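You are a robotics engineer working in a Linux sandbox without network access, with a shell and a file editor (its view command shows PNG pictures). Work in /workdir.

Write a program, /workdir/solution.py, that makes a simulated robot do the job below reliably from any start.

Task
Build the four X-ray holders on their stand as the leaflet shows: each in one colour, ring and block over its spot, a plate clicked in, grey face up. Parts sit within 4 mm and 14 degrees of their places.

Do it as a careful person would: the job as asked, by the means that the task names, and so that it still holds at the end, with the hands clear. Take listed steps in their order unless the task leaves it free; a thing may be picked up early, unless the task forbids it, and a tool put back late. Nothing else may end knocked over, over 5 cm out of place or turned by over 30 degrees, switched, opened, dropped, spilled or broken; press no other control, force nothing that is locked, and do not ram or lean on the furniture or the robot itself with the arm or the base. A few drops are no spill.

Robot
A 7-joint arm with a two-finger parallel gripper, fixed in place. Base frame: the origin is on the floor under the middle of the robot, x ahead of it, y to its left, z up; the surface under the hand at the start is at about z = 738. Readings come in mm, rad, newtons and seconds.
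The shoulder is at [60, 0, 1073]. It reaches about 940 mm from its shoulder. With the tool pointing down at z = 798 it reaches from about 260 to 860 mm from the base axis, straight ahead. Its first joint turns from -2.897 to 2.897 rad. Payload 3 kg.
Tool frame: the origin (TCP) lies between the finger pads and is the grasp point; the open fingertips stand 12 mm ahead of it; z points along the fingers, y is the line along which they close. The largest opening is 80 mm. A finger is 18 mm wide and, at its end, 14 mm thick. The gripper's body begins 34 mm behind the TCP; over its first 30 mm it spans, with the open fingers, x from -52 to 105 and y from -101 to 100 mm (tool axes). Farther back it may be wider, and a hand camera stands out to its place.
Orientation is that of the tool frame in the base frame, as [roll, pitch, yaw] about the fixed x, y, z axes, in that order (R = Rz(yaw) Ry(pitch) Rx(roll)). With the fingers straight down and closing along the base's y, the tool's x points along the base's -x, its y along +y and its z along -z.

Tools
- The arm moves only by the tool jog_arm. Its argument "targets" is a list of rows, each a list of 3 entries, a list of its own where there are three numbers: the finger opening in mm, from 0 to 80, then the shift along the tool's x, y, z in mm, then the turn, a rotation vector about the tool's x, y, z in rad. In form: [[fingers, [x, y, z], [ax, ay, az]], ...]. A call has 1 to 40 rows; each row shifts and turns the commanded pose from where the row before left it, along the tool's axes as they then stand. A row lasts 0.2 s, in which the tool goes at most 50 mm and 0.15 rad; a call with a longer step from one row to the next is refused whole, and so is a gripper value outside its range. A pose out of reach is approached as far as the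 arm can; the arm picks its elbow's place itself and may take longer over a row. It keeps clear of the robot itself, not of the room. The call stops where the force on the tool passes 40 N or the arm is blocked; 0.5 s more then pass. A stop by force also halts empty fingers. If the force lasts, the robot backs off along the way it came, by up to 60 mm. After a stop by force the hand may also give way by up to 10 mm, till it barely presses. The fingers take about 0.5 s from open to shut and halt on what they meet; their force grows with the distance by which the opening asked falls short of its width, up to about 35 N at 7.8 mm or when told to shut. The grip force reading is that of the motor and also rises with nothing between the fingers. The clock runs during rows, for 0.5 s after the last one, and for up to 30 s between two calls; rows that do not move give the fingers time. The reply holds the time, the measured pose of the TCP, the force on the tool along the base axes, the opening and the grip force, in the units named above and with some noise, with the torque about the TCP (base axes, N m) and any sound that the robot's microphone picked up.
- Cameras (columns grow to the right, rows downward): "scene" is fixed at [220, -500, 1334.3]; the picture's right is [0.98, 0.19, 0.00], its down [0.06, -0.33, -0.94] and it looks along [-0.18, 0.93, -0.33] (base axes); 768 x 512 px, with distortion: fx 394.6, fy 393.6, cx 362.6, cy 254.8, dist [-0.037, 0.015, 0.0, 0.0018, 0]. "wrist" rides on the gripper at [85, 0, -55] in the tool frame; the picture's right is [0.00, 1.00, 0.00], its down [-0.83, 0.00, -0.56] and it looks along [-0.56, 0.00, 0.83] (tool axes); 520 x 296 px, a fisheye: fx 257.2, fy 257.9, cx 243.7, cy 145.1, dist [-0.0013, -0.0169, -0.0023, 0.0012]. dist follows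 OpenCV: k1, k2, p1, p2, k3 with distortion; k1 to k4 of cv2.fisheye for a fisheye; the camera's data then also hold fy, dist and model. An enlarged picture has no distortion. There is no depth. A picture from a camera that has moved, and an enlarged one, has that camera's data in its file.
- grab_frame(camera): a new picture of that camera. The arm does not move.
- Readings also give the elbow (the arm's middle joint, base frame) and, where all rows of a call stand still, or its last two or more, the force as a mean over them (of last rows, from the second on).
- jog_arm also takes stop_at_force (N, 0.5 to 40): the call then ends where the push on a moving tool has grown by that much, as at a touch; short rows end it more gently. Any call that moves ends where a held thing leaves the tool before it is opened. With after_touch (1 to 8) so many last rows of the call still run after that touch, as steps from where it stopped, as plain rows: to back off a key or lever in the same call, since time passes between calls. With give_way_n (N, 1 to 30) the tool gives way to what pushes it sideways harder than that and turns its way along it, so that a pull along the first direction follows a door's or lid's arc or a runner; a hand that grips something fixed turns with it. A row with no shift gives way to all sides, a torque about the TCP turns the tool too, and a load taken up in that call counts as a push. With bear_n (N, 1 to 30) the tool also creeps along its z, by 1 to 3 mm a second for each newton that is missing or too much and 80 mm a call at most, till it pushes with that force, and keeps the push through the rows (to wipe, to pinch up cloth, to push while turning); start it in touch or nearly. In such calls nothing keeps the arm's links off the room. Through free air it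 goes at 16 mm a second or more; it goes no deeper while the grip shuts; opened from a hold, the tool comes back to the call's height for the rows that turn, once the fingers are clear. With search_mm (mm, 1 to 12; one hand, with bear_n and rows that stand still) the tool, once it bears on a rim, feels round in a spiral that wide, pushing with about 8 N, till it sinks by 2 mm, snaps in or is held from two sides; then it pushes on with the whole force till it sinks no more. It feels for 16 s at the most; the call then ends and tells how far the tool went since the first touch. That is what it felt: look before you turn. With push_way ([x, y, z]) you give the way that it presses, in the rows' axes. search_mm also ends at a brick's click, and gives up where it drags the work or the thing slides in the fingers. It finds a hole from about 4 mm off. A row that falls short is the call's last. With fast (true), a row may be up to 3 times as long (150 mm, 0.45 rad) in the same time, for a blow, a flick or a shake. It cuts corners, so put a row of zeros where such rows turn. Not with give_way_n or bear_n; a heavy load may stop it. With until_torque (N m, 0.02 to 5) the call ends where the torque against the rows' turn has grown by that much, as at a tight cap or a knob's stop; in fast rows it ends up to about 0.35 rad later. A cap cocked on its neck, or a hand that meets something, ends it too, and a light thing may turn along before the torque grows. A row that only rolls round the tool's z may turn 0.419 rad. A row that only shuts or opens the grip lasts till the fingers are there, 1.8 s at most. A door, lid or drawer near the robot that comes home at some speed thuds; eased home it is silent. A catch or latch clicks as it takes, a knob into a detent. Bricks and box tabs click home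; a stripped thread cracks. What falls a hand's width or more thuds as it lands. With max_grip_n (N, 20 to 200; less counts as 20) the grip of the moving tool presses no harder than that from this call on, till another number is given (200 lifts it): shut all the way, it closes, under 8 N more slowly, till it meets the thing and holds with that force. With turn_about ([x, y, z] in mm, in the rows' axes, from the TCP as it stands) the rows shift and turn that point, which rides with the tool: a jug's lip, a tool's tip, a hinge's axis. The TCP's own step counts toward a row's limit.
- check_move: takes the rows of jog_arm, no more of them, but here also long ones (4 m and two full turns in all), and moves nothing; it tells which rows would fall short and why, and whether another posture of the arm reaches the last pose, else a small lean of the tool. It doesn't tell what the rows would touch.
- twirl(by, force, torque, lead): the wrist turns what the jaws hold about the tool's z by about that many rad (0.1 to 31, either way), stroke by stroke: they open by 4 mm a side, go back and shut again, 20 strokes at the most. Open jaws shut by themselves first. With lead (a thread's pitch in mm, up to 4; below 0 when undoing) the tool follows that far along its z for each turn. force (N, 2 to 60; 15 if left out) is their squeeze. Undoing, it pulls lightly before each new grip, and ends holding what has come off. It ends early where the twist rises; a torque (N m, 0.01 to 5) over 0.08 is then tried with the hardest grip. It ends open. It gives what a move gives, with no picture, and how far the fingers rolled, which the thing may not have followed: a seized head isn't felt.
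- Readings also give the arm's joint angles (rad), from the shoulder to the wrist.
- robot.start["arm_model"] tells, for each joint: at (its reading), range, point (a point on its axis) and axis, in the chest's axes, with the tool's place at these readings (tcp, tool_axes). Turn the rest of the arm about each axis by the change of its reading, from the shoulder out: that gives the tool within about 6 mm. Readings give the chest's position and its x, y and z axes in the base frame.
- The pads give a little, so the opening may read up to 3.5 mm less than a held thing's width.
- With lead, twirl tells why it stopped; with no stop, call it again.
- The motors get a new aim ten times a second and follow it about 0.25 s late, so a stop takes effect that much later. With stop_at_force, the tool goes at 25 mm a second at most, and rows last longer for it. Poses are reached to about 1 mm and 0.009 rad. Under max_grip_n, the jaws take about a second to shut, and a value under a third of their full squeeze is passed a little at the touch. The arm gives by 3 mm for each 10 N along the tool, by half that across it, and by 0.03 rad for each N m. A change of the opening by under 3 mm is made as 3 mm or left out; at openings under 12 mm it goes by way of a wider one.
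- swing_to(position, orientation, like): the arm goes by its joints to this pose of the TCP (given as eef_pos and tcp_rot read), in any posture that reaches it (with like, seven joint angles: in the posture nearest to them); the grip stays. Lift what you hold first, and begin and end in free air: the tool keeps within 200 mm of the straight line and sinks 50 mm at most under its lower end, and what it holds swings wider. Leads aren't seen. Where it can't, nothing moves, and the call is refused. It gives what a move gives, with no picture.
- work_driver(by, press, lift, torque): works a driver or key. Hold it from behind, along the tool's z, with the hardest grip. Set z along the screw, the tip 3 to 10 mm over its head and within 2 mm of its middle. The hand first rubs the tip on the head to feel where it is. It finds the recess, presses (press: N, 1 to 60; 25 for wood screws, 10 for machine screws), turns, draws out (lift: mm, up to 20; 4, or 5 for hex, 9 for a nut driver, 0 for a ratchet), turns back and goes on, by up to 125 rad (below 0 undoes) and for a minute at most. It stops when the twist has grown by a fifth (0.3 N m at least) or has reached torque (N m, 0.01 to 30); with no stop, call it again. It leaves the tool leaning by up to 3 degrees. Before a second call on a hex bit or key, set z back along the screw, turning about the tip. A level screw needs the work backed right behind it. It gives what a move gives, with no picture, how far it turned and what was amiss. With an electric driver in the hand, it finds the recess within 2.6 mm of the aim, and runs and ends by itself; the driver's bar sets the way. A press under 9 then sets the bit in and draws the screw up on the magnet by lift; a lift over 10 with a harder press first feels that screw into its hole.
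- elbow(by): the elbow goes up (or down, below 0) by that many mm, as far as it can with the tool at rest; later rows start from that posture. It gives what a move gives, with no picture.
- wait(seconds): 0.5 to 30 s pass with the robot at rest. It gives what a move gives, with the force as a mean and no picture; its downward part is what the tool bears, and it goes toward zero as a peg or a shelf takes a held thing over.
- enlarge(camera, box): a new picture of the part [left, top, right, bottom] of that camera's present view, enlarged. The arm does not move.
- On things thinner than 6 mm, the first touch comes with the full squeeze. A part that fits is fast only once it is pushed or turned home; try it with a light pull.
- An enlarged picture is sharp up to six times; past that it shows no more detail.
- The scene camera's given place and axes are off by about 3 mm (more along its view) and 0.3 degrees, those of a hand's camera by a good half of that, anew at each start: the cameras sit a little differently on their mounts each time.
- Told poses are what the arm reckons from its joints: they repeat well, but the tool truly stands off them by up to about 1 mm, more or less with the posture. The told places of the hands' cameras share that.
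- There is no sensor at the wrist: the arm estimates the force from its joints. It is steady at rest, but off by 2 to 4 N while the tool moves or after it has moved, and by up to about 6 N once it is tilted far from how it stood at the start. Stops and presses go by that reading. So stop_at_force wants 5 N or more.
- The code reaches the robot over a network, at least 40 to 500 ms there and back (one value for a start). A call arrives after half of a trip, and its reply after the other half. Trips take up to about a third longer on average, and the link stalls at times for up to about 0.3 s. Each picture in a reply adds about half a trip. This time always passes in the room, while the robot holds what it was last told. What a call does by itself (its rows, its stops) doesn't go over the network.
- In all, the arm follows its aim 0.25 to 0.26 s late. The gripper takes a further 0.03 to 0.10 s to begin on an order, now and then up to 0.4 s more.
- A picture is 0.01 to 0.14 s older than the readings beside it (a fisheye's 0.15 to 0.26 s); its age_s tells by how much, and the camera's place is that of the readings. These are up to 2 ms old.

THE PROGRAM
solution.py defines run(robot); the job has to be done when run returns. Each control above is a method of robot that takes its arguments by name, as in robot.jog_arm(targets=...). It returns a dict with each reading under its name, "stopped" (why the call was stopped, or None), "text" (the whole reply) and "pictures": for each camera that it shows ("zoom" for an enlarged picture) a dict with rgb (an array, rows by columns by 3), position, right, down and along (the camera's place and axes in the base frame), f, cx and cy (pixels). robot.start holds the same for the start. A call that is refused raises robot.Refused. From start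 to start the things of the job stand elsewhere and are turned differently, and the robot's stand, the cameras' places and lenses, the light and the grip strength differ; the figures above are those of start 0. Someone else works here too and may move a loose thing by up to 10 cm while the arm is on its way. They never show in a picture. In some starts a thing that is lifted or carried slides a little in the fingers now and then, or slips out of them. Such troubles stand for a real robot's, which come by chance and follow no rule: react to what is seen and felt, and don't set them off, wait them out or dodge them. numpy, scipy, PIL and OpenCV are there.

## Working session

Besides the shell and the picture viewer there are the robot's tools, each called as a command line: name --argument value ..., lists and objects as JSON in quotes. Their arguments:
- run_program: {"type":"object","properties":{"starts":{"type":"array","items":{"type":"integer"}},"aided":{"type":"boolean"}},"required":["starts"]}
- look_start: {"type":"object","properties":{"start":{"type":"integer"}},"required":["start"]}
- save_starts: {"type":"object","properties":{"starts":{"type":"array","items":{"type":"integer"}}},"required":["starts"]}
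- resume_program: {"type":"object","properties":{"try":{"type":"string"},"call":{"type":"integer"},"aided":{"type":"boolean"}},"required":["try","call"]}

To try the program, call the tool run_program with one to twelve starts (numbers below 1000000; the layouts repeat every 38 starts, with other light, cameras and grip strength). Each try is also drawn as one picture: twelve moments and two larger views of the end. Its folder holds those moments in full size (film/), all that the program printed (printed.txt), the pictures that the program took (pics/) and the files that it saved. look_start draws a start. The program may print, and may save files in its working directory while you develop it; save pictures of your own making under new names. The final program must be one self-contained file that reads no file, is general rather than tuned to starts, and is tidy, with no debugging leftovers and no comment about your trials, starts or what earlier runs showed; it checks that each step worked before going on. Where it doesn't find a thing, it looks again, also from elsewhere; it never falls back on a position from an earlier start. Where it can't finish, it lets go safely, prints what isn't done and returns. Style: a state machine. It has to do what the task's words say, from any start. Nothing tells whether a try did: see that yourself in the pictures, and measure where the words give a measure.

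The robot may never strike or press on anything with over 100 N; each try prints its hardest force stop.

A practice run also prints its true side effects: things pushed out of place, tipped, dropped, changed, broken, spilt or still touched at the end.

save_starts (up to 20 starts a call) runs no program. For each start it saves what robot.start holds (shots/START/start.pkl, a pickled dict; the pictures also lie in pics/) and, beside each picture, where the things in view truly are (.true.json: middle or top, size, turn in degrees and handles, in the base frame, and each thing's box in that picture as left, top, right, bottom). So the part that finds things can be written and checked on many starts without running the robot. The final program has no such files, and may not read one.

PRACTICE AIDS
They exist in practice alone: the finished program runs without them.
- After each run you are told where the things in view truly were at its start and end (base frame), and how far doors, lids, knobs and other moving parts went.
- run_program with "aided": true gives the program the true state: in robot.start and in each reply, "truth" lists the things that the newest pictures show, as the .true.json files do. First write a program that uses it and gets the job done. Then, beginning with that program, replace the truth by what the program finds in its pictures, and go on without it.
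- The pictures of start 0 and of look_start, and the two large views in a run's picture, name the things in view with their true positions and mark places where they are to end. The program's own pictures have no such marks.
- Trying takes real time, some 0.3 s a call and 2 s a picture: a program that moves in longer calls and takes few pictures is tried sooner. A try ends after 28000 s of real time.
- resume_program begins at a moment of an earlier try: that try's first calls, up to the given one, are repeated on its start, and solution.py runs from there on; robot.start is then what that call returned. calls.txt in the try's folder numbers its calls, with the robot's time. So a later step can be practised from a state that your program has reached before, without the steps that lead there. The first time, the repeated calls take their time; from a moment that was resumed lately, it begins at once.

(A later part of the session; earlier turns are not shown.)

```bash
cd /workdir && cat src/40_arm.py
```

```text
# ---------------------------------------------------------------- the robot

LINKS = np.array([[60, 0, 1073], [0, 0, 0], [0, 0, 316], [82.5, 0, 0], [-82.5, 0, 384], [0, 0, 0], [-88, 0, 207.0]])
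JOINTS_LOW = np.array([-2.7, -1.6, -1.2, 0.72, -2.0, -0.42, -3.52])
JOINTS_HIGH = np.array([2.7, 1.6, 1.2, 2.9, 2.0, 3.0, 1.95])
SURFACE_Z = 738.0
POINTING_DOWN = turn(Y * np.pi)


class Setback(Exception):
    """A step did not go as planned."""


def forward(joints):
    """For rows of joint angles: the tool's poses, and the joints' places and axes (base frame)."""
    count = len(joints)
    poses, places, axes = np.tile(np.eye(4), (count, 1, 1)), [], []
    for k, link in enumerate(LINKS):
        i, j, axis = (2, 0, 1) if k % 2 else (0, 1, 2)
        step = np.tile(shift(*link), (count, 1, 1))
        step[:, i, i] = step[:, j, j] = np.cos(joints[:, k])
        step[:, j, i], step[:, i, j] = np.sin(joints[:, k]), -np.sin(joints[:, k])
        poses = poses @ step
        places.append(poses[:, :3, 3])
        axes.append(poses[:, :3, axis])
    return poses, np.stack(places, 1), np.stack(axes, 1)


def postures(goals):
    """Joint angles with a raised elbow for tool poses (base frame), and which of them are in easy reach."""
    wrist = goals[:, :3, 3] - 207 * goals[:, :3, 2] - LINKS[0]
    heading = np.arctan2(wrist[:, 1], wrist[:, 0])
    yaw = np.arctan2(-goals[:, 0, 1] - goals[:, 1, 0], goals[:, 1, 1] - goals[:, 0, 0])
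    joints = np.tile([0, 0.5, 0, 1.7, 0, 0.95, 0], (len(goals), 1))
    joints[:, 0], joints[:, 6] = heading, (heading - yaw + 1.25 * np.pi) % (2 * np.pi) - 1.25 * np.pi
    for pull in [0.4] * 22 + [0] * 4:
        poses, places, axes = forward(joints)
        turns = Rotation.from_matrix(goals[:, :3, :3] @ poses[:, :3, :3].swapaxes(1, 2)).as_rotvec()
        error = np.c_[(goals - poses)[:, :3, 3] / 400, turns]
        slopes = np.concatenate([np.cross(axes, places[:, -1:] - places) / 400, axes], 2)
        beyond = joints - np.clip(joints, JOINTS_LOW + 0.15, JOINTS_HIGH - 0.15)
        wish = -pull * (joints * [0, 0, 1, 0, 0.5, 0, 0] + 3 * beyond)
        rest = error - np.einsum("nj,njk->nk", wish, slopes)
        damped = slopes.swapaxes(1, 2) @ slopes + 1e-3 * np.eye(6)
        step = wish + (slopes @ np.linalg.solve(damped, rest[..., None]))[..., 0]
        joints = joints + step * np.minimum(1, 0.4 / (np.abs(step).max(1, keepdims=True) + 1e-9))
    return joints, (np.abs(error).max(1) < 1e-3) & ((joints > JOINTS_LOW) & (joints < JOINTS_HIGH)).all(1)


class Hand:
    """The robot's hand and its camera, moved by poses in the working frame."""

    def __init__(self, robot):
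        self.robot = robot
        self.frame, self.mount, self.white = np.eye(4), MOUNT, np.ones(3)
        self.lens = None
        self.clicked = False
        self.read(robot.start)
        self.aim, self.opening, self.steady = self.pose, min(self.width, 80.0), True

    def work_in(self, frame):
        change = inv(frame) @ self.frame
        self.frame, self.pose, self.aim = frame, change @ self.pose, change @ self.aim

    def read(self, reply):
        pose = shift(*reply["eef_pos"])
        pose[:3, :3] = Rotation.from_euler("xyz", reply["tcp_rot"]).as_matrix()
        self.pose = inv(self.frame) @ pose
        self.joints = np.array(reply["joint angles"], float)
        self.width = reply["width"]
        self.push = reply.get("mean force", reply["force"])[2]
        self.clicked |= any(sound in str(reply.get("heard")) for sound in ("snap", "click"))

    def ask(self, control, **arguments):
        try:
            return getattr(self.robot, control)(**arguments)
        except self.robot.Refused as refusal:
            raise Setback(f"{control} was refused: {refusal}") from None

    def call(self, control, **arguments):
        """Runs a control that moves; tells whether it ran to its end with the arm free."""
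        reply = self.ask(control, **arguments)
        self.read(reply)
        return not reply["stopped"] and not any(words in reply["text"] for words in ("out of reach", "leant on"))

    def move(self, goal, speed=200, rest=0, **options):
        """Goes straight to a pose at about that speed in mm/s; tells whether it got there unstopped."""
        length, degrees = apart(self.aim, goal)
        count = int(max(1, np.ceil(length / (0.2 * speed)), np.ceil(degrees / 7)))
        way = [between(self.aim, goal, k / count) for k in range(count + 1)] + [goal] * rest
        steps = [twist(inv(a) @ b).round(6).tolist() for a, b in zip(way, way[1:])]
        rows = [[float(self.opening), step[:3], step[3:]] for step in steps]
        arrived = all(self.call("jog_arm", targets=rows[k:k + 40], **options) for k in range(0, len(rows), 40))
        self.aim, self.steady = goal if arrived else self.pose, arrived and rest >= 2
        return arrived

    def go(self, goal, speed=200, rest=0, **options):
        """A move through free air."""
        if not self.move(goal, speed, rest, **options):
            raise Setback("the arm stopped on its way")
        length, degrees = apart(self.pose, goal)
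        if length > 2 or degrees > 1:
            self.aim = self.pose

    def creep(self, goal, point):
        """Sinks to a pose in steps; each takes out the sideways error that is left at a point in tool axes."""
        for left in (4.5, 3, 1.5, 0):
            error = place(goal, point) - place(self.pose, point)
            self.go(shift(*error * [0.8, 0.8, 1] + left * Z) @ self.aim, 50, rest=1)

    def approach(self, goal):
        """Goes gently to a pose at which the fingertips may just touch the ground, and eases off if they do."""
        near = between(goal, self.aim, min(1, 5 / max(apart(goal, self.aim)[0], 1)))
        if not (self.move(near, 25, stop_at_force=8) and self.move(goal, 8, rest=1, stop_at_force=8)):
            short = apart(self.pose, goal)[0]
            if short > 5:
                raise Setback("the fingers met something")
            self.move(shift(z=0.3) @ between(goal, self.pose, 2.5 / max(short, 2.5)))

    def sink(self, depth, force, speed):
        """Goes straight down by that depth, or till the push has grown by that force."""
        return self.move(shift(z=-depth) @ self.aim, speed, rest=1, stop_at_force=force)

    def bear_down(self, force, is_home):
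        """Pushes down step by step till is_home() or till the push reaches that force, then eases off."""
        for _ in range(24):
            if is_home() or self.push > force or not self.move(shift(z=-2.5) @ self.aim, rest=1):
                break
        home = is_home()
        self.move(shift(z=self.pose[2, 3] - self.aim[2, 3]) @ self.aim, 50)
        return home

    def swing(self, goal, joints, halvings=3):
        """Goes to a pose by turning all joints evenly; a way that is refused is tried in two halves."""
        base = self.frame @ goal
        try:
            arrived = self.call("swing_to", position=base[:3, 3].tolist(), like=joints.tolist(),
                                orientation=Rotation.from_matrix(base[:3, :3]).as_euler("xyz").tolist())
        except Setback:
            if not halvings:
                raise
            halfway = (self.joints + joints) / 2
            self.swing(inv(self.frame) @ forward(halfway[None])[0][0], halfway, halvings - 1)
            return self.swing(goal, joints, halvings - 1)
        self.aim, self.steady = goal if arrived else self.pose, False
        if not arrived:
            raise Setback("the arm stopped on its way")

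    def grip(self, opening, **options):
        self.opening = opening
        self.move(self.aim, rest=2, **options)

    def reaches(self, poses):
        return postures(self.frame @ np.reshape(poses, (-1, 4, 4)))

    def shoulder(self):
        return place(inv(self.frame), LINKS[0])

    def outward(self, point):
        """The level direction from the robot's shoulder to a point."""
        return unit((point - self.shoulder()) * [1, 1, 0])

    def photo(self, points=None):
        """A picture of the whole view, or an enlarged one of the part that holds the points."""
        if not self.steady:
            self.steady = self.call("wait", seconds=0.5)
        if points is None:
            data = self.ask("grab_frame", camera="wrist")["pictures"]["wrist"]
            self.lens = Lens(data)
            rgb = data["rgb"].reshape(-1, 3).astype(float)
            rgb = rgb[(rgb.min(1) > 40) & (rgb.max(1) < 250)]
            self.white = np.median(rgb / rgb.mean(1, keepdims=True), axis=0) if len(rgb) else self.white
        else:
            uv = np.clip(self.lens.pixels(place(inv(self.pose @ self.mount), points)), 0, self.lens.size)
            half = np.minimum(max(np.ptp(uv, axis=0).max() / 2, 42), self.lens.size / 2)
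            middle = np.clip((uv.min(0) + uv.max(0)) / 2, half, self.lens.size - half)
            window = np.r_[middle - half, middle + half].astype(int).tolist()
            data = self.ask("enlarge", camera="wrist", box=window)["pictures"]["zoom"]
        picture = Picture(data, inv(self.frame), self.mount, self.white)
        finger = shift(y=self.width / 2 - 0.7)
        picture.hiders = picture.fingers = [(FINGER, picture.tool @ turn(Z * side) @ finger) for side in (0, np.pi)]
        return picture
```

```bash
cd /workdir && cat src/50_plan.py
```

```text
# ---------------------------------------------------------------- planning the moves

FINGER_SKIN = np.vstack([FINGER.corners, skin(FINGER.pieces, 6)])
PALM_SKIN = np.vstack([PALM.corners, skin(PALM.pieces, 16)])
NO_LOAD = np.zeros((0, 3))
STANDOFF, TOP_HEIGHT, FAR_OUT = 45.0, 390, 875
JOINT_LEVERS = (700, 600, 600, 400, 250, 250, 120)
SQUARE = np.eye(4)
SKEWS = [about(PAD_MIDDLE * Z, turn(place(turn(Z * rad(side)), X * rad(degrees))))
         for degrees in (12, 22, 30, 38) for side in (45, 135, 225, 315, 0, 180)]
DRAGGING_TIPS = [(turn(-Y * rad(40)) @ POINTING_DOWN @ shift(-9, 0, -12), 0)] + [
    (turn(Z * rad(swerve)) @ turn(-Y * rad(46)) @ turn(X * np.pi) @ shift(9, -50 * np.sign(swerve), -12), 80)
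    for swerve in (-28, 45)]
Pick = namedtuple("Pick", "cost grasp pose skew opening way_in way_out")
Tumble = namedtuple("Tumble", "cost down landing drop")
Stroke = namedtuple("Stroke", "first last opening way_in way_out")


def up(pose, height):
    return shift(z=height) @ pose


def tilt(tool):
    return angle(tool[..., :3, 2], -Z)


def finger_points(opening):
    points = FINGER_SKIN + Y * opening / 2
    return np.vstack([points, points * [1, -1, 1]])


def straddle(width, points):
    """For a grip of that width taken askew: its middle and its width along the tool's y, by the part's points."""
    x, y, z = points.T
    within = np.abs(y) < width / 2 + 14
    swept, pinched = y[within & (np.abs(x) < 11) & (z < 14)], y[within & (np.abs(x) < 8) & (np.abs(z - 2) < 8)]
    if not len(pinched) or np.ptp(pinched) < 0.8 * width:
        return None
    return (swept.min() + swept.max()) / 2, np.ptp(swept)


class Room:
    """The free space among the fixed things and the parts. A missing part may be on its seat, or still in store."""

    def __init__(self, hand, parts):
        self.hand = hand
        known = [(part.kind, part.pose) for part in parts if part.pose is not None]
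        feared = [(part.kind, pose) for part in parts if part.pose is None and part.base.done
                  for pose in [part.seat(), up(part.seat(), part.kind.lead)] + part.kind.stores * (part.tries == 0)]
        points = np.vstack([FIXED_POINTS] + [place(pose, kind.coarse) for kind, pose in known + feared])
        self.points = points[points[:, 2] > ground(points) + 0.7]
        self.bodies = [(FIXTURES, np.eye(4))] + [(kind.solid, pose) for kind, pose in known]
        self.tree = cKDTree(self.points)
        self.roofs = cKDTree(np.vstack([NO_LOAD] + [place(part.pose, part.kind.coarse) for part in parts
                                                    if part.done and part.kind in (RING, BLOCK)]))

    def around(self, points):
        """The points' distance from the nearest thing."""
        return self.tree.query(points, distance_upper_bound=90)[0].min(initial=90)

    def admits(self, kind, pose, depth):
        """Whether a part at that pose would reach no deeper than that into the ground or another thing."""
        points = place(pose, kind.coarse)
        return (points[:, 2] > ground(points, -depth) - depth).all() and all(
            shape.distance(place(inv(at), points)).min() > -depth for shape, at in self.bodies)

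    def bears(self, kind, pose, error):
        """Whether a part can rest at a pose that is measured with that error: on something, but not in it."""
        points = place(pose, kind.coarse)
        gap = min(self.around(points), (points[:, 2] - ground(points, error)).min())
        return gap < 2 * error and self.admits(kind, pose, error)

    def settled(self, kind, pose):
        """A measured pose kept out of the ground, and set exactly on it if the part lies free there."""
        points, down = place(pose, kind.coarse), -pose[2, :3]
        rest, floor = kind.landings[(kind.landings @ down).argmax()], ground(points)
        on_floor = np.ptp(floor) == 0 and (points[:, 2] - floor).min() < 3
        free = on_floor and self.around(points) > 3 and angle(down, rest) < 8
        if free:
            pose = pose @ about(kind.looks[0][0].middle, tip_onto(rest, down))
            points = place(pose, kind.coarse)
        depth = (ground(points, -3) - points[:, 2]).max()
        return up(pose, depth if free else max(depth, 0))

    def for_hand(self, tool, opening, load=NO_LOAD):
        """The clearance of the hand and its load. Fingertips may brush the ground; the palm keeps off."""
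        near = place(inv(tool), self.points)
        near = near[((near > [-80, -130, -300]) & (near < [140, 130, 40])).all(1)]
        fingers, palm, load = (place(tool, points) for points in (finger_points(opening), PALM_SKIN, load))
        return min(finger_room(near[np.abs(near[:, 0]) < 40], opening), PALM.distance(near).min(initial=99) - 3,
                   (fingers[:, 2] - ground(fingers, 1)).min() + 1.8, (palm[:, 2] - ground(palm, 8)).min() - 3,
                   WALL_X - np.abs(palm[:, 0]).max(), self.around(load), (load[:, 2] - ground(load)).min(initial=99))

    def for_arm(self, joints):
        """The clearance of the forearm in each posture. Its balls lie along the wrist's hinge and along itself."""
        _, places, axes = forward(joints)
        balls = place(inv(self.hand.frame), places[:, [4]] + FOREARM_BALLS @ axes[:, [5, 4]])
        gaps = [self.tree.query(balls, distance_upper_bound=90)[0], balls[..., 2] - ground(balls, FOREARM_RADIUS),
                WALL_X - np.abs(balls[..., 0])]
        return np.min(gaps, (0, 2)) - FOREARM_RADIUS

    def reaches(self, poses):
        """The postures for tool poses, and which of them are in easy reach and keep the forearm clear."""
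        joints, easy = self.hand.reaches(poses)
        easy[easy] = self.for_arm(joints[easy]) > 10
        return joints, easy

    def open_above(self, tool, opening, margin):
        """Whether the hand can come straight down to a pose with that clearance."""
        return all(self.for_hand(up(tool, height), opening) > margin for height in range(0, 141, 20))

    def open_between(self, first, last, load):
        """Whether arm and hand keep clear while the joints turn evenly from one posture to another."""
        joints = np.linspace(first, last, 2 + int(norm((last - first) * JOINT_LEVERS) / 12))
        way = inv(self.hand.frame) @ forward(joints)[0]
        return self.for_arm(joints).min() > 15 and all(self.for_hand(pose, self.hand.width, load) > 15 for pose in way)

    def travel(self, goal, opening, load=NO_LOAD):
        """Takes the hand up, across and down to a pose, by the lowest way that is clear."""
        hand = self.hand
        for height in range(0, TOP_HEIGHT + 1, 30):
            start, end = (up(pose, max(0, height - pose[2, 3])) for pose in (hand.aim, goal))
            first, last = hand.reaches([start, end])[0]
            if start[2, 3] > hand.aim[2, 3]:
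                if height < TOP_HEIGHT and not self.open_between(first, last, load):
                    continue
                hand.go(start)
            if self.open_between(hand.joints, last, load):
                break
        hand.swing(end, last)
        hand.opening = opening
        hand.go(goal, rest=3)

    def viewpoint(self, point, heading, slope, distance, hiders):
        """The clear tool pose that best sees the point from about that heading and slope off the vertical (degrees)."""
        options = sorted(itertools.product(range(-120, 121, 20), (0, -12, 12, -24, 24), (0, 50, 100, 180)),
                         key=lambda option: abs(option[0]) + abs(option[1]) + option[2] / 3)
        poses = []
        for swerve, dip, farther in options:
            pose = turn(Z * rad(heading + swerve)) @ turn(Y * rad(CAMERA_SLOPE - slope - dip)) @ POINTING_DOWN
            poses.append(shift(*(point - place(pose @ MOUNT, Z * (distance + farther)))) @ pose)
        blind = None
        for pose, easy in zip(poses, self.reaches(poses)[1]):
            if easy and self.open_above(pose, 80, 20):
                if not hidden(hiders, place(pose, MOUNT[:3, 3]), point[None]).any():
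                    return pose
                blind = pose if blind is None else blind
        return self.hand.aim if blind is None else blind

    def picks(self, kind, lying, grasps, margin, skew=SQUARE):
        """Yields the ways in which the hand can take a part that lies at that pose, the likeliest first."""
        options = [(grasp, lying @ symmetry) for symmetry in kind.symmetries for grasp in grasps]
        tools = np.array([pose @ grasp.tool for grasp, pose in options]).reshape(-1, 4, 4) @ skew
        upright = np.nonzero(tilt(tools) < 75)[0]
        if not len(upright):
            return
        joints, easy = self.reaches(tools[upright])
        easy &= self.reaches(up(tools[upright] @ shift(z=-STANDOFF), 130))[1]
        costs = [options[k][0].cost + 0.1 * tilt(tools[k]) + abs(q[6] + 0.8) + 30 * max(0, 0.35 - q[5])
                 + 4 * (k >= len(grasps)) for k, q in zip(upright, joints)]
        for cost, k in sorted(zip(np.array(costs)[easy], upright[easy])):
            (grasp, pose), tool = options[k], tools[k]
            span = (0, grasp.width) if skew is SQUARE else straddle(grasp.width, place(inv(tool) @ pose, kind.fine))
            if span is None:
                continue
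            tool, width = tool @ shift(y=span[0]), span[1]
            openings, shut = [], self.for_hand(tool, grasp.width + 2)
            for gap in (14, 9, 5):
                opening, room = min(width + gap, 80), shut
                for back in (0, 6, 14, 24, 35):
                    room = min(room, self.for_hand(tool @ shift(z=-back), opening)) if room > margin else room
                if room > margin:
                    openings.append((cost + 2 * max(0, 4 - room) + 0.6 * (14 - gap), opening))
            if openings:
                cost, opening = min(openings)
                ways = self.ways(tool, opening, place(pose, kind.coarse))
                if ways:
                    yield Pick(cost, grasp, pose, skew @ shift(y=span[0]), opening, *ways)

    def ways(self, tool, opening, load):
        """The shifts from a pose to where the hand comes from, and to where it can rise with its load; or None."""
        def is_free(way):
            shifts = np.vstack([np.linspace(0.1 * way, way, 15), np.linspace(way, way + 150 * Z, 40)])
            passed = [shift(*s) @ tool for s in shifts[4:15:3]]
            return (self.open_above(shift(*way) @ tool, opening, 4)
                    and all(self.for_hand(pose, opening) > 0 for pose in passed)
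                    and np.isinf(self.roofs.query(load + shifts[:, None], distance_upper_bound=1.2)[0]).all()
                    and self.for_arm(self.hand.reaches(passed)[0]).min() > 10)

        for back in np.outer((-STANDOFF, -2 * STANDOFF), tool[:3, 2]):
            if is_free(back):
                return back, 35 * Z if is_free(35 * Z) else back
        return None

    def mounting(self, part, grasps):
        """Those of the grasps by which the hand can bring the part into its seat."""
        tools = part.seat() @ np.array([grasp.tool for grasp in grasps])
        low, high = up(tools, part.kind.release), up(tools, part.kind.lead + 22)
        easy = self.reaches(low)[1] & self.reaches(high)[1]
        return [grasp for grasp, tool, ok in zip(grasps, low, easy)
                if ok and self.open_above(tool, grasp.width + 10, 1)]

    def lay_down_pose(self, kind, grasp, finals):
        """A pose for the held part over a clear place of the mat, from which it can be taken better."""
        tool, tumble = grasp.tool, best_tumble(kind, grasp)
        held = tip_onto(tumble.down, -Z) @ shift(*-kind.solid.middle)
        landed = tip_onto(held[:3, :3] @ tumble.landing, -Z) @ held
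        held, landed = (up(pose, drop - place(pose, kind.solid.corners)[:, 2].min())
                        for pose, drop in ((held, tumble.drop), (landed, 0)))
        better = finals if is_easy(kind, tumble) else [other for other, after in tumbles(kind) if is_easy(kind, after)]
        spots = [np.array([x, y, 0.0]) for x in range(-290, 291, 20) for y in range(-230, 0, 20)]
        spots = sorted((spot for spot in spots if ground(spot, 45) == 0), key=lambda spot: (
            0.03 * norm(spot - self.hand.pose[:3, 3]) + 0.08 * norm(spot - self.hand.shoulder())
            - min(self.around([spot + 10 * Z]), kind.solid.radius + 20)))
        for spot in spots[:12] + spots[12:60:6]:
            places = [shift(*spot) @ turn(Z * yaw) for yaw in rad(np.arange(0, 360, 20))]
            places.sort(key=lambda at: angle((at @ landed)[:3, :3] @ kind.back, self.hand.outward(spot)))
            for at, easy in zip(places, self.reaches(np.array(places) @ held @ tool)[1]):
                points = place(at @ held, kind.coarse)
                if not easy or ground(points, -3).any() or ground(points, 10).any() or self.around(points) < 10:
                    continue
                if all(self.open_above(at @ held @ tool @ shift(z=-back), grasp.width + 10, 1.2)
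                       for back in (0, 20, STANDOFF)) and any(self.picks(kind, at @ landed, better, 1.5)):
                    return at @ held
        return None

    def shove(self, kind, pose, shunned):
        """A level stroke of the shut fingers that pushes a part into the open and to none of the shunned places."""
        points, middle = place(pose, kind.coarse), place(pose, kind.weight_at)
        wishes = []
        for heading, length in itertools.product(rad(np.arange(0, 360, 15)), (12, 25, 45, 70)):
            way = turn(Z * heading)[:3, 0]
            passed = [points + way * s for s in np.linspace(5, length, length // 4)]
            end = middle + way * length
            if end[1] > min(-280, middle[1]) and all(norm((end - other)[:2]) > 8 for other in shunned) and all(
                    self.admits(kind, shift(*way * s) @ pose, 2) for s in range(5, length + 1, 4)):
                astray = norm(end[:2] - np.clip(end[:2], (-280, -230), (280, -180)))
                wishes.append((0.5 * astray + 0.1 * length - min(self.around(passed[-1]), 22), heading, length))
        axes = [(lean / 5 + abs(np.sin(yaw)), turn(Z * yaw) @ turn(-Y * rad(lean)) @ POINTING_DOWN)
                for yaw in rad(np.arange(0, 360, 15)) for lean in (0, 25, 45, 60, 70)]
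        wishes.sort()
        pairs = sorted(itertools.product(wishes[:30], axes), key=lambda pair: pair[0][0] + pair[1][0])
        tools = [shift(*middle) @ turn(Z * heading) @ tool @ shift(z=-8) for (_, heading, _), (_, tool) in pairs]
        for k in np.nonzero(self.reaches(tools)[1])[0]:
            _, heading, length = pairs[k][0]
            way, tool = turn(Z * heading)[:3, 0], up(tools[k], -place(tools[k], finger_points(0))[:, 2].min())
            for height in np.arange(max(points[:, 2].min(), ground(middle)) + 0.8, points[:, 2].max() - 1.5, 3)[:6]:
                stroke = self.stroke(up(tool, height), way, length, points)
                if stroke:
                    return stroke
        ways = [place(turn(Z * heading), X * length) for _, heading, length in wishes[:8]]
        return next(filter(None, (self.drag(kind, pose, way, *tips) for tips in DRAGGING_TIPS for way in ways)), None)

    def stroke(self, tool, way, length, points):
        """A clear stroke through a pose that moves the points by that length."""
        def at(distance):
            return shift(*way * distance) @ tool

        if self.for_hand(at(length - 40), 0) < -10:
            return None
        touch = next((s for s in range(-80, 10, 2) if finger_room(place(inv(at(s)), points), 0) < 1), None)
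        if touch is None or not all(self.for_hand(at(s), 0) > 1.5 for s in np.linspace(touch + length, touch - 5, 12)):
            return None
        first, last = at(touch - 5), at(touch + length)
        ways = [self.ways(end, 0, NO_LOAD) for end in (first, last)]
        if all(ways) and self.reaches([first, last])[1].all() and all(
                finger_room(place(inv(first), points - s), 0) > 1 for s in np.linspace(0, 2 * ways[0][1], 12)):
            return Stroke(first, last, 0, ways[0][1], ways[1][1])
        return None

    def drag(self, kind, pose, way, tips, opening):
        """A stroke of a fingertip that bears lightly on a part, low and far out so that it doesn't tip."""
        points, spots = place(pose, kind.fine), place(pose, kind.coarse)
        outward = self.hand.outward(points.mean(0))
        spots = spots[np.argsort(spots @ (Z - 0.5 * outward))]
        tools = np.array([shift(*spot) for spot in spots]) @ tip_onto(X, outward) @ tips
        for tool in tools[self.reaches(tools)[1] & self.reaches(shift(*way) @ tools)[1]]:
            passed = [shift(*way * s - 2.5 * Z) @ tool for s in np.linspace(0, 1, 10)]
            if finger_room(place(inv(tool), points), opening) > -0.3 and all(
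                    self.open_above(at, opening, 1.5) for at in passed):
                return Stroke(passed[0], passed[-1], opening, 25 * Z, 35 * Z)
        return None


def best_tumble(kind, grasp):
    """How to let go of a part that is held like that, so that it settles as near to upright as it can."""
    level = np.nonzero(kind.downs @ grasp.tool[:3, 2] > 0.3)[0]
    downs, landings, finger = kind.downs[level], kind.landings[level], FINGER.corners + Y * (grasp.width / 2 + 5)
    hand = [place(grasp.tool, points) for points in (np.vstack([finger, finger * [1, -1, 1]]), PALM.corners)]
    body, fingers, palm = ((downs @ points.T).max(1) for points in [kind.solid.corners] + hand)
    drops = np.maximum(0, np.maximum(fingers, palm + 6) - body)
    left = np.min([3 * angle(landings, bottom) + 110 * k for k, bottom in enumerate(kind.bottoms)], 0)
    doubts = np.exp(-kind.margins[level] / (10 + np.minimum(drops, 10)))
    costs = (left + 0.7 * angle(downs, landings) + 400 * doubts + drops * (1.5 + drops / 20)
             + 100 * np.abs((downs - landings) @ grasp.tool[:3, 1]) + 0.3 * angle(downs, grasp.tool[:3, 2]))
    k = costs.argmin()
    return Tumble(costs[k], downs[k], landings[k], drops[k])


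@functools.cache
def tumbles(kind):
    """All grasps of a kind as ways to lay it down, each with its best tumble."""
    pairs = [(grasp, best_tumble(kind, grasp)) for grasp in kind.grasps]
    return [(grasp._replace(cost=2 * grasp.cost + tumble.cost, final=False), tumble) for grasp, tumble in pairs]


def is_easy(kind, tumble):
    """Whether the part will then lie so that it can be taken and mounted."""
    return angle(tumble.landing, kind.bottoms[0]) < 25
```

```bash
cd /workdir && cat src/60_job.py
```

```text
# ---------------------------------------------------------------- the job

State = enum.Enum("State", "FIND_STAND CALIBRATE SURVEY SEARCH CHOOSE LOCATE PLAN SHOVE GRASP LAY_DOWN CARRY ALIGN "
                           "INSERT VERIFY PRESS RECOVER INSPECT PARK DONE")
MOST_TRIES, MOST_SETBACKS = 20, 80
LIGHT_PUSH, FIRM_PUSH = 10, 29
IN_HAND = (1.5, 1.2, 8, 0.015, 0.15, 0.03)
PROBES = [(0, 0), (0, 0), (0, 1), (0, -1), (1, 0), (-1, 0)]
STAND_VIEWS = [(0, 155, 0, 35, 380), (-78, 85, -75, 55, 220), (78, 85, -75, 55, 220), (78, 85, 0, 12, 220),
               (-78, 85, 0, 12, 220), (-78, 85, 75, 55, 220), (78, 85, 75, 55, 220)]
SURVEY_VIEWS = [(-250, -120, 0), (250, -120, 0), (0, -150, 0)]
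SEARCH_VIEWS = [(0, -20, 0), (-150, -200, 0), (200, -200, 0), (0, -20, 70), (0, -20, -70), (330, 40, 0), (420, -200, 0),
                (-400, -150, 0), (-200, 40, 0)]


class Job:
    """The state machine. Each state is a method that returns the next state or raises Setback."""

    def __init__(self, robot):
        self.hand = Hand(robot)
        self.parts, self.grasps = [], []
        self.part = self.pick = self.held = None
        self.setbacks = self.probes = 0

    def run(self):
        state = State.FIND_STAND
        while state is not State.DONE:
            try:
                state = getattr(self, state.name.lower())()
            except Setback as setback:
                print(f"{state.name}, {self.part or 'the stand'}: {setback}")
                self.setbacks += 1
                state = State.DONE if state in (State.RECOVER, State.PARK) else State.RECOVER
        missing = [str(part) for part in self.parts if not part.done] if self.parts else ["all, as no stand was found"]
        print("Not done: " + "; ".join(missing) if missing else "All four holders are built.")

    # ---- looking

    def room(self, *without):
        return Room(self.hand, [part for part in self.parts if part.pose is not None and part not in without])

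    def holder_of(self, part):
        """The part, and what is already mounted of its holder."""
        return [other for other in self.parts if other.colour == part.colour and (other.done or other is part)]

    def mask(self, pictures, *without):
        """Notes what may hide things in the pictures: the fingers, and all known parts but those given."""
        for picture in pictures:
            picture.hiders = picture.fingers + self.room(*without).bodies
        return pictures

    def photo(self, points, *without):
        return self.mask([self.hand.photo(points)], *without)[0]

    def look(self, point, size, swerve, slope, distance, *without):
        """A picture of what lies within size of a point, taken from swerve degrees beside the robot's side."""
        outward, room = self.hand.outward(point), self.room()
        heading = np.degrees(np.arctan2(outward[1], outward[0])) + swerve
        room.travel(room.viewpoint(point, heading, slope, distance, self.room(*without).bodies), 80)
        return self.photo(point + size * sphere(30), *without)

    def overview(self, x, y, swerve):
        return self.look(np.array([x, y, 30.0]), 200, swerve, 22, 380)

    def missing(self):
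        return [part for kind in STEPS for part in self.parts
                if part.kind is kind and part.pose is None and part.tries < MOST_TRIES]

    def find(self, part, pictures, error, enough):
        """The best fit of a loose part that lies where it can, to within that error."""
        room, known = self.room(part), [] if part.pose is None else [fit_loose(pictures, part, part.pose)]
        return best_of((found for found in itertools.chain(known, finds(pictures, part)) if found.share > POSSIBLE and (
            part.is_stored(found.pose) or room.bears(part.kind, found.pose, error))), enough)

    def measure(self, part, swerve):
        """Finds a loose part at or near its known place, from several sides; tells whether it is there."""
        kind = part.kind
        for _ in range(2):
            middle, views = part.middle(), [(-25, 28), (25, 28)]
            if kind is ARM:
                views = views + [(0, 0)] if kind.has_fallen(part.pose) else [(-25, 48), (25, 48)]
            pictures = [self.look(middle, kind.solid.radius + 22, swerve + side, slope, 220, part)
                        for side, slope in views]
            found = self.find(part, pictures[::-1], 3, 0.9)
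            part.pose = self.room(part).settled(kind, found.pose) if found.share > LIKELY else None
            if part.pose is None or norm(part.middle() - middle) < 25:
                break
        return part.pose is not None

    def take_note(self, pictures, swerve):
        """Finds the missing parts that the pictures show; those that are not plainly in store get a closer look."""
        unsure = []
        for part in self.missing():
            found = self.find(part, self.mask(pictures), 8, 1 if part.kind is PLATE and part.tries else 0.8)
            part.pose = found.pose
            if found.pose is not None and (found.share < 0.75 or not part.is_stored(found.pose)):
                unsure.append(part)
        for part in sorted(unsure, key=lambda part: part.middle()[0]):
            self.measure(part, swerve)

    def measure_held(self, *also):
        """Measures how the part lies in the fingers, where it may have slid; returns the picture if it shows."""
        hand, part = self.hand, self.part
        self.check_hold()
        corners = place(hand.pose @ self.held, part.kind.solid.corners)
        picture = self.photo(np.vstack([corners + 8 * way for way in sphere(12)] + [corners - 20 * Z, *also]), part)
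        pads = picture.tool @ shift(z=PAD_MIDDLE)
        plumb = pads @ turn(Y * np.arctan2(pads[2, 0], pads[2, 2]))
        slips = sorted(itertools.product(range(-72, 73, 6), range(0, 25, 6)), key=lambda slip: abs(slip[0]) + slip[1])
        poses = [up(pads @ turn(Y * rad(swing)) @ shift(z=-PAD_MIDDLE) @ self.held, -slide) for swing, slide in slips]
        found = best_of((fit([picture], part.looks(pose), pose, IN_HAND, (5,) + NARROW, plumb) for pose in poses), SURE)
        if found.share < LIKELY:
            return None
        self.held = inv(picture.tool) @ found.pose
        return picture

    def measure_holder(self, part):
        """Looks at the part's holder from two sides and notes which of its parts sit in their seats."""
        socket, *mounted = self.holder_of(part)
        for sides, slope in (((-30, 30), 52), ((55, -55), 40)):
            point = place(socket.pose, [0, -15, 95])
            pictures = [self.look(point, 75, side, slope, 205, socket, *mounted) for side in sides]
            for other in mounted:
                other.pose = other.seat() if other.base.pose is not None else None
            ringed = any(fit_seated(self.mask(pictures, other), other).share > 0.8
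                         for other in mounted if other.kind is RING)
            for other in mounted:
                implied = other.kind is ARM and ringed
                other.done = other.base.done and self.is_seated(other, self.mask(pictures, other), implied)
            if all(other.done for other in mounted):
                break

    @staticmethod
    def is_seated(part, pictures, implied):
        """Measures a part at or over its seat. A seated ring hides its arm, but implies that this is seated too."""
        found = fit_seated(pictures, part)
        if found.share < 0.75 and not implied:
            higher = [up(part.seat(), height) for height in np.arange(0, part.kind.lead + 5, 7)]
            found = max([found] + [fit_loose(pictures, part, pose) for pose in higher], key=merit)
        part.pose = found.pose if found.share > LIKELY or implied else None
        return part.pose is not None and part.is_home()

    def is_holding(self):
        return self.hand.width > 0.6

    def check_hold(self):
        if not (self.is_holding() and -3 < self.hand.width - self.pick.grasp.width < 2):
            raise Setback("it does not lie in the fingers as it should")

    def let_go(self, way, gap=10):
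        """Opens the fingers by that gap and draws them off by that shift."""
        hand = self.hand
        if self.held is not None:
            self.part.pose, self.held = hand.pose @ self.held, None
        hand.grip(min(hand.width + gap, 80))
        hand.move(shift(*way) @ hand.aim, 100)

    # ---- the states

    def find_stand(self):
        hand, self.parts = self.hand, []
        hand.work_in(np.eye(4))
        picture = hand.photo()
        coloured = np.argwhere(sum(picture.likeness(colour) for colour in ("teal", "purple", "green")) > 0.6)
        toward = hand.pose[:3, 3]
        if len(coloured) > 50:
            toward = np.median(picture.at_height(coloured[:, ::-1], SURFACE_Z), 0)
        for heading in np.arctan2(toward[1], toward[0]) + rad([0, -25, 25, -50, 50, -75, 75]):
            pose = turn(Z * heading) @ shift(520, 0, SURFACE_Z + 310) @ POINTING_DOWN
            hand.swing(pose, hand.reaches(pose)[0][0])
            guess = guess_stand(hand.photo(), SURFACE_Z + 25)
            if guess:
                hand.work_in(guess[0])
                self.parts = [part for x, colour in zip(SOCKETS_X, guess[1]) for part in holder(colour, shift(x))]
                return State.CALIBRATE
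        return State.DONE

    def calibrate(self):
        """Measures both ends of the stand from three sides, and with it the camera's true place on the hand."""
        hand, sockets = self.hand, [part for part in self.parts if part.kind is STATION]
        looks = [(shape, socket.colour) for shape, socket in zip(STATIONS, sockets)]

        def pictures(views):
            return [self.look(np.array([x, -28, 30.0]), *view, *sockets) for x, *view in views]

        def adopt(found):
            if found.share < POSSIBLE:
                raise Setback("it is not where it seemed to be")
            hand.work_in(hand.frame @ found.pose)

        adopt(fit(pictures(STAND_VIEWS[:1]), looks, np.eye(4), (20, 20, 20, 0.001, 0.001, 0.1), WIDEST, np.eye(4)))
        stand, mount = fit_mount(pictures(STAND_VIEWS), looks)
        adopt(stand)
        hand.mount = mount
        return State.SURVEY

    def survey(self):
        """Notes where all loose parts lie, so that the hand keeps clear of them. Any of them may have moved."""
        pictures = [self.overview(*view) for view in SURVEY_VIEWS]
        for part in self.parts:
            if not part.done and part.pose is not None:
                found = fit_again(self.mask(pictures, part), part, part.pose)
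                part.pose = None if found.share < LIKELY and found.length > 40 else part.pose
        self.take_note(pictures, 0)
        return State.SEARCH if self.missing() else State.CHOOSE

    def search(self):
        """Looks from other places for the parts that are still missing."""
        for x, y, swerve in SEARCH_VIEWS:
            swerve += (0, 20, -20)[self.setbacks % 3]
            self.take_note([self.overview(x, y, swerve + side) for side in (-25, 25)], swerve)
            if not self.missing():
                return State.CHOOSE
        for self.part in self.missing():
            self.part.tries += 7
        raise Setback("it is nowhere to be seen")

    def choose(self):
        """The next part in the leaflet's order. A lost one comes first; one that gave trouble waits its turn."""
        def rank(part):
            return (-1, 0) if part.pose is None else (part.tries // 6, part.middle()[1])

        for kind in STEPS:
            ready = [part for before, part in zip(self.parts, self.parts[1:]) if part.kind is kind and before.done
                     and not part.done and self.holder_of(part)[-1] is part and part.tries < MOST_TRIES]
            if ready:
                self.part = min(ready, key=rank)
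                self.part.tries += 1
                return State.LOCATE
        return State.INSPECT

    def locate(self):
        part = self.part
        if part.pose is None or not self.measure(part, (0, 0, 45, -45)[part.tries % 4]):
            return State.SURVEY
        return State.VERIFY if part.is_in_line() and (part.is_home() or part.presses < 2) else State.PLAN

    def plan(self):
        """Chooses a grip that can mount the part, or else one that can lay it down better.

        A part that lies too far out for a square grip is taken askew: it turns square as the fingers shut.
        """
        part, kind, room = self.part, self.part.kind, self.room(self.part)
        if part.misses >= 3:
            return State.SHOVE
        self.grasps = self.room(*self.holder_of(part)).mounting(part, [grasp for grasp in kind.grasps if grasp.final])

        def to_lay_down(margin, skew):
            picks = room.picks(kind, part.pose, [grasp for grasp, _ in tumbles(kind)], margin, skew)
            return (pick for pick in itertools.islice(picks, 16)
                    if room.lay_down_pose(kind, pick.grasp, self.grasps) is not None)

        def choices():
            for margin in (1.2, 0.3):
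                picks = room.picks(kind, part.pose, self.grasps, margin)
                yield from sorted(itertools.islice(picks, 12), key=lambda pick: pick.cost)
                yield from to_lay_down(margin, SQUARE)
            if norm(part.middle() - self.hand.shoulder()) > FAR_OUT:
                for skew in SKEWS:
                    yield from to_lay_down(1.2, skew)

        self.pick = next(choices(), None)
        return State.GRASP if self.pick else State.SHOVE

    def shove(self):
        """Pushes a part that can't be gripped where it lies gently into the open."""
        hand, part = self.hand, self.part
        part.misses = 0
        part.shoved_from.append(place(part.pose, part.kind.weight_at))
        stroke = self.room(part).shove(part.kind, part.pose, part.shoved_from)
        if not stroke:
            part.tries += 2
            raise Setback("there is no room to grip it or to push it free")
        self.room().travel(shift(*stroke.way_in) @ stroke.first, stroke.opening)
        hand.approach(stroke.first)
        hand.move(up(stroke.last, hand.aim[2, 3] - stroke.first[2, 3]), 20, rest=1, stop_at_force=7)
        hand.go(shift(*stroke.way_out) @ between(hand.aim, stroke.first, 0.1), 60)
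        return State.CHOOSE

    def grasp(self):
        hand, part, pick = self.hand, self.part, self.pick
        part.misses += 1
        tool = pick.grasp.tool @ pick.skew
        self.room().travel(shift(*pick.way_in) @ pick.pose @ tool, pick.opening)
        picture = self.photo(part.middle() + (part.kind.solid.radius + 5) * sphere(30), part)
        found = fit_again([picture], part, pick.pose)
        if found.share < LIKELY or apart(found.pose, pick.pose, tool[:3, 3])[0] > 4:
            raise Setback("it has moved")
        hand.approach(found.pose @ tool)
        hand.grip(0, max_grip_n=20 if part.kind is PLATE else 200)
        self.check_hold()
        self.held, part.misses, part.presses = pick.skew @ inv(hand.pose) @ found.pose, 0, 0
        hand.go(shift(*pick.way_out) @ hand.aim, 50)
        return State.CARRY if pick.grasp.final else State.LAY_DOWN

    def lay_down(self):
        part, room = self.part, self.room(self.part)
        self.measure_held()
        pose = room.lay_down_pose(part.kind, self.pick.grasp._replace(tool=inv(self.held)), self.grasps)
        if pose is None:
            raise Setback("there is no room to lay it down")
        room.travel(up(pose @ inv(self.held), 25), 0, place(self.held, part.kind.coarse))
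        self.check_hold()
        if self.hand.sink(20, 6, 25):
            self.hand.sink(4.5, 6, 6)
        self.let_go(-STANDOFF * self.hand.aim[:3, 2])
        if self.pick.grasp.final and part.kind is not ARM:
            self.measure_holder(part.base)
        return State.CHOOSE

    def carry(self):
        part = self.part
        self.check_hold()
        over = up(part.seat() @ inv(self.held), part.kind.lead + 22)
        self.room(part).travel(over, 0, place(self.held, part.kind.coarse))
        self.probes = 0
        return State.ALIGN

    def align(self):
        """Brings the part right over its seat, by the way in which it is seen to lie in the fingers."""
        hand, part, kind = self.hand, self.part, self.part.kind
        for _ in range(5):
            picture = self.measure_held(place(up(part.seat(), kind.lead - 15), kind.solid.corners * 1.3))
            grasp = self.pick.grasp._replace(tool=inv(self.held))
            if picture is None or not self.room(*self.holder_of(part)).mounting(part, [grasp]):
                break
            part.pose = hand.pose @ self.held
            base = fit_again(self.mask([picture], part.base), part.base, part.base.pose)
            if base.share < 0.2 and base.length > 30:
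                break
            part.base.pose = base.pose if base.share > SURE else part.base.pose
            over = shift(*np.multiply(PROBES[self.probes], kind.funnel), kind.lead + 8) @ part.seat() @ inv(self.held)
            length, degrees = apart(hand.pose, over)
            if length < 3 and degrees < 1.5:
                hand.creep(up(over, -6), self.held[:3, 3])
                return State.INSERT
            hand.go(over, 60, rest=2)
        return State.LAY_DOWN

    def insert(self):
        """Lowers the part into its seat; where it catches, it is aligned anew and tried a little aside."""
        hand, part, kind = self.hand, self.part, self.part.kind
        start, end = hand.aim, up(part.seat() @ inv(self.held), kind.release)[2, 3]
        idle, hand.clicked = hand.push, False

        def is_home():
            return hand.clicked or hand.pose[2, 3] < end - 2 if kind is PLATE else hand.pose[2, 3] < end + 2

        hand.sink(hand.pose[2, 3] - end + 1.5, 7, 20)
        entered = kind is PLATE or hand.pose[2, 3] < start[2, 3] - 6
        if is_home() or hand.bear_down(idle + (FIRM_PUSH if entered else LIGHT_PUSH), is_home):
            part.latched |= hand.clicked
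            self.let_go(30 * Z, 4 if kind is PLATE else 10)
            return State.VERIFY
        hand.go(up(start, 8), 50)
        self.probes += 1
        return State.ALIGN if self.probes < len(PROBES) else State.LAY_DOWN

    def verify(self):
        part = self.part
        self.measure_holder(part)
        part.done &= part.latched
        if not part.done and part.base.done and part.pose is not None and part.is_in_line() and part.presses < 2:
            return State.PRESS
        return State.CHOOSE

    def press(self):
        """Presses a part that stands proud of its seat home with the fingertips."""
        hand, part = self.hand, self.part
        tool, opening = part.kind.push
        part.presses += 1
        end = part.seat() @ tool
        height = part.pose[2, 3] - part.seat()[2, 3] + 8
        self.room().travel(up(end, part.kind.lead + 20), opening)
        idle, hand.clicked = hand.push, False
        hand.sink(part.kind.lead + 20 - height, 7, 25)
        hand.sink(height, 7, 15)
        hand.bear_down(idle + FIRM_PUSH + 2.5 * part.presses,
                       lambda: hand.clicked or part.kind is not PLATE and hand.pose[2, 3] < end[2, 3] + 1)
        hand.go(up(end, part.kind.lead + 20), 100)
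        part.latched |= hand.clicked or part.presses > 1
        return State.VERIFY

    def recover(self):
        """Frees the hand after a setback. A part that it still holds is laid down, not dropped."""
        hand, part, going_on = self.hand, self.part, self.setbacks < MOST_SETBACKS
        if self.held is not None and not self.is_holding():
            part.pose = self.held = None
        elif self.held is not None and going_on and part.tries < MOST_TRIES + 2:
            part.tries += 1
            hand.move(up(hand.aim, 30), 100)
            self.pick = self.pick._replace(grasp=self.pick.grasp._replace(width=hand.width))
            return State.LAY_DOWN
        elif self.held is not None:
            hand.sink(hand.pose[2, 3] - BENCH_Z, 6, 25)
        self.let_go(-30 * hand.aim[:3, 2])
        if not going_on:
            return State.PARK
        return State.FIND_STAND if hand.mount is MOUNT else State.CHOOSE

    def inspect(self):
        """A last look at each holder, as later work may have disturbed it."""
        done = [part for part in self.parts if part.done]
        for self.part in done:
            if self.part.kind is ARM:
                self.measure_holder(self.part)
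        return State.PARK if all(part.done for part in done) else State.CHOOSE

    def park(self):
        self.hand.move(up(self.hand.aim, max(0, 280 - self.hand.aim[2, 3])))
        return State.DONE


def run(robot):
    Job(robot).run()
```

```bash
cd /workdir && cp -r src src_v44 && python3 build.py && cat src/90_dev.py | head -130 && cat st.sh endcheck.py
```

```text
1940 lines


# ================= development logging =================
import pickle, time, traceback
np.set_printoptions(suppress=True, linewidth=200, precision=2)
LOG = []
import builtins, io
DETAIL = io.StringIO()
def dprint(*a): builtins.print(*a, file=DETAIL)
def PRINT(*a): dprint('!!', *a); builtins.print(*a)
print = PRINT
OPT = dict(verbose=1, stop=None, resume=None)
def fmt(T): return '%s r%s' % (T[:3, 3].round(2), np.degrees(rotvec(T)).round(1))
class Spy:
    def __init__(s, robot): s.r = robot; s.start = robot.start; s.Refused = robot.Refused; s.n = OPT.get('call', 0); s.last = robot.start; s.truth = robot.start.get('truth')
    def __getattr__(s, name):
        def f(**kw):
            s.n += 1
            r = getattr(s.r, name)(**kw)
            if r.get('truth'): s.truth = r['truth']
            if name in ('grab_frame', 'enlarge'): s.data = list(r['pictures'].values())[0]
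            else: s.last = r
            return r
        return f
_photo = Hand.photo
def photo(self, points=None):
    p = _photo(self, points); d = dict(self.robot.data); d['rgb'] = cv2.imencode('.png', np.ascontiguousarray(d['rgb']))[1]
    p.entry = dict(data=d, frame=self.frame, mount=self.mount, white=self.white, width=self.width, n=self.robot.n, fits=[], snap=snap(JOB), state=JOB.now, part=str(JOB.part))
    LOG.append(p.entry); p.index = len(LOG) - 1
    return p
Hand.photo = photo
_call = Hand.call
RNG = np.random.default_rng(0)
def call(self, control, **kw):
    p = OPT.get('chaos', {}).get(JOB.part.kind.name, 0) if JOB.held is not None and self.width > 0.6 and JOB.part.tries < 5 and JOB.now in ('GRASP', 'CARRY', 'ALIGN') else 0
    if control != 'wait' and RNG.random() < p * (1 if control == 'swing_to' else 0.04 if JOB.now == 'ALIGN' else 0.3):
        if control == 'swing_to':
            q = self.joints + (np.array(kw['like']) - self.joints) * RNG.uniform(.1, 1); T = forward(q[None])[0][0]
            _call(self, control, position=T[:3, 3].tolist(), like=q.tolist(), orientation=Rotation.from_matrix(T[:3, :3]).as_euler('xyz').tolist())
        else: _call(self, control, **dict(kw, targets=kw['targets'][:RNG.integers(1, len(kw['targets']) + 1)]))
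        z = [0, 0, 0]; _call(self, 'jog_arm', targets=[[min(80, self.width + 14), z, z]] * 3 + [[0, z, z]] * 2)
        self.aim, self.steady = self.pose, False
        PRINT('  CHAOS #%d drops %s at %s, w %.1f' % (self.robot.n, JOB.part, self.pose[:3, 3].round(), self.width)); return False
    ok = _call(self, control, **kw); r = self.robot.last
    if JOB.parts and self.mount is not MOUNT and place(inv(self.frame), forward(self.joints[None])[1][0, 4])[2] < 290:
        room = JOB.room(JOB.part); q = self.reaches(self.pose)[0]; c = room.for_arm(np.vstack([self.joints, q]))
        if c.min() < 30: dprint('    #%d ARMGAP real %.0f planned %.0f' % (self.robot.n, *c), (self.joints - q[0]).round(2))
    extra = [l for l in r['text'].split('\n') if l.split(':')[0] not in BASEKEYS and not l.startswith('stopped')]
    if OPT['verbose'] > 1 or not ok or extra or (OPT['verbose'] and JOB.now in ('INSERT', 'PRESS')):
        dprint('    #%d %s t%.1f at %s F%s w%.1f %s %s' % (self.robot.n, control, r['clock'], self.pose[:3, 3].round(1), (np.array(r['force']) @ self.frame[:3, :3]).round(1), r['width'], r['stopped'] or '', extra or ''))
    return ok
Hand.call = call
BASEKEYS = ['stops so far', 'clock', 'eef_pos', 'tcp_rot', 'force', 'moment', 'width', 'finger_force', 'joint angles', 'elbow', 'chest position', 'chest axes', 'mean force', "joints allow a turn about the tool's z of"]
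_fit = fit
def fit(pictures, looks, *a, **k):
    f = _fit(pictures, looks, *a, **k)
    name = next((k.name for k in STEPS + (STATION,) if looks[0][0] in [s for s, _ in k.looks + k.fallen.looks]), 'stand')
    for p in pictures:
        if hasattr(p, 'entry'): p.entry['fits'].append((name, looks[0][1], f.pose, f.share, f.length))
    FITS.append((name, looks[0][1], [getattr(p, 'index', -1) for p in pictures], f))
    return f
FITS = []
def snap(j):
    return dict(parts=[(p.kind.name, p.colour, None if p.pose is None else p.pose.tolist(), bool(p.done), p.tries) for p in j.parts],
                frame=j.hand.frame.tolist(), mount=j.hand.mount.tolist(), aim=j.hand.aim.tolist(), opening=j.hand.opening,
                part=j.parts.index(j.part) if j.part in j.parts else None, held=None if j.held is None else j.held.tolist(),
                width=j.pick.grasp.width if j.pick else 0)
def restore(j, s):
    j.hand.work_in(np.array(s['frame'])); j.hand.mount = np.array(s['mount']); j.hand.aim = np.array(s['aim']); j.hand.opening = s['opening']
    j.parts = [p for k, c, T, d, t in s['parts'] if k == 'socket' for p in holder(c, np.array(T))]
    for p, (k, c, T, d, t) in zip(j.parts, s['parts']): p.pose, p.done, p.tries = None if T is None else np.array(T), d, t
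    j.part = None if s['part'] is None else j.parts[s['part']]
    j.held = None if s['held'] is None else np.array(s['held'])
    for p in j.parts: p.latched |= p.done
    if j.part and j.part.base.done: j.grasps = j.room(*j.holder_of(j.part)).mounting(j.part, [g for g in j.part.kind.grasps if g.final])
    j.pick = Pick(0, Grasp(np.eye(4) if j.held is None else inv(j.held), s['width'], 0, True), None, SQUARE, 0, 0, 0)
SNAPS = []
class Stop(Exception): pass
def wrap(name):
    inner = getattr(Job, name.lower())
    def outer(self):
        self.now = name; t = time.process_time(); n = self.hand.robot.n; FITS.clear(); SNAPS.append((n, name, snap(self)))
        if OPT['stop'] and OPT['stop'](self, name): raise Stop
        try: return inner(self)
        finally:
            if name != 'CHOOSE':
                dprint('%s %s calls %d-%d t%.0f cpu %.1f' % (name, self.part or '', n, self.hand.robot.n, self.hand.robot.last.get('clock', 0), time.process_time() - t))
            groups = {}
            for k, c, idx, f in FITS: groups.setdefault((k, c, tuple(idx)), []).append(f)
            for (k, c, idx), fs in groups.items():
                f = max(fs, key=merit); dprint('    fit %s %s pics %s x%d share %.2f n%d %s' % (c, k, list(idx), len(fs), f.share, f.length, fmt(f.pose)))
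            if name == 'PLAN' and self.pick:
                g = self.pick.grasp; dprint('    pick cost %.1f opening %.0f tilt %.0f pad %s dir %s tumble %s skew %s' % (self.pick.cost, self.pick.opening, tilt(self.pick.pose @ g.tool), place(g.tool, 3 * Z).round(1), g.tool[:3, 2].round(2), not g.final, np.degrees(rotvec(self.pick.skew)).round()))
            if name == 'ALIGN' and self.held is not None: dprint('    held vs grasp', fmt(self.pick.grasp.tool @ self.held), 'seat', fmt(self.part.seat()), 'now', fmt(self.hand.pose @ self.held))
            if name in ('VERIFY', 'LOCATE', 'SEARCH', 'SURVEY', 'ALIGN') and self.hand.robot.truth and self.part:
                for t in self.hand.robot.truth:
                    c = place(inv(self.hand.frame), t['centre']); p = self.part; T = self.hand.pose @ self.held if self.held is not None else p.pose
                    if t['name'].endswith(p.kind.name) and (t['name'].startswith(p.colour) or p.kind is PLATE and (T is None or norm(c - T[:3, 3]) < 30)):
                        dprint('    TRUTH', c.round(1), 'tilt', t['tilt'], 'mine', None if T is None else place(T, p.kind.solid.middle).round(1))
    setattr(Job, name.lower(), outer)
for _s in State:
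    if hasattr(Job, _s.name.lower()): wrap(_s.name)
def run(robot):
    global JOB, RNG
    RNG = np.random.default_rng(OPT.get('seed', 0) + int(abs(robot.start['eef_pos'][0]) * 10))
    LOG.clear(); SNAPS.clear()
    JOB = Job(Spy(robot)); JOB.now = ''
    try:
        if OPT['resume']:
            name, s = OPT['resume']; restore(JOB, s); JOB.hand.photo()
            if OPT.get('script'): OPT['script'](JOB)
            else:
                JOB.find_stand = lambda: State[name]; JOB.run()
        else: JOB.run()
    except Stop: PRINT('STOPPED by dev')
    except Exception: PRINT(traceback.format_exc())
    finally:
        dprint('frame', twist(JOB.hand.frame).round(4).tolist(), 'mount', twist(inv(MOUNT) @ JOB.hand.mount).round(4).tolist())
        open('detail.txt', 'w').write(DETAIL.getvalue()); DETAIL.seek(0); DETAIL.truncate()
        pickle.dump(dict(log=LOG, snaps=SNAPS), open('log.pkl', 'wb'))
#!/bin/bash
# compact state sequence of a run
python3 - "$1" <<'P'
import re,sys,glob
t=open(glob.glob(f'/workdir/runs/{sys.argv[1]}*/detail.txt')[0]).read(); last=None; out=''
for l in t.split('\n'):
    m=re.match(r"([A-Z_]+) (?:the (\w+) holder's (\w+))? ?calls (\d+)-(\d+)",l)
    if m:
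        if m.group(2,3)!=last: out+='\n%s %s #%s:'%m.group(2,3,4); last=m.group(2,3)
        out+=' '+m.group(1)
    elif l.startswith('!!'): out+=' <<'+l[3:].strip().split(': ')[-1][:70]+'>>'
out=out.replace(' LOCATE PLAN GRASP CARRY ALIGN INSERT VERIFY',' ok').replace(' LOCATE PLAN GRASP LAY_DOWN',' relay')
print(re.sub(r'(: ok)\n',r'\1; ',out))
P
from show import *
for run in sys.argv[1:]:
    P=parts_of(load(run)['snaps'][-1][2]); out={}
    for i,p in enumerate(P):
        if p.kind is STATION or p.pose is None: continue
        N=P[i//5*5].pose@p.kind.seat; pt={ARM:(0,0,125),RING:(0,-36,3),BLOCK:(0,-36,32),PLATE:(0,0,0)}[p.kind]
        out.setdefault(p.kind.name,[]).append('%.1f/%.0f'%min((apart(N,p.pose@s,pt) for s in p.kind.symmetries),key=lambda a:a[1]))
    print(run,' | '.join(k+' '+' '.join(v) for k,v in out.items()))
```

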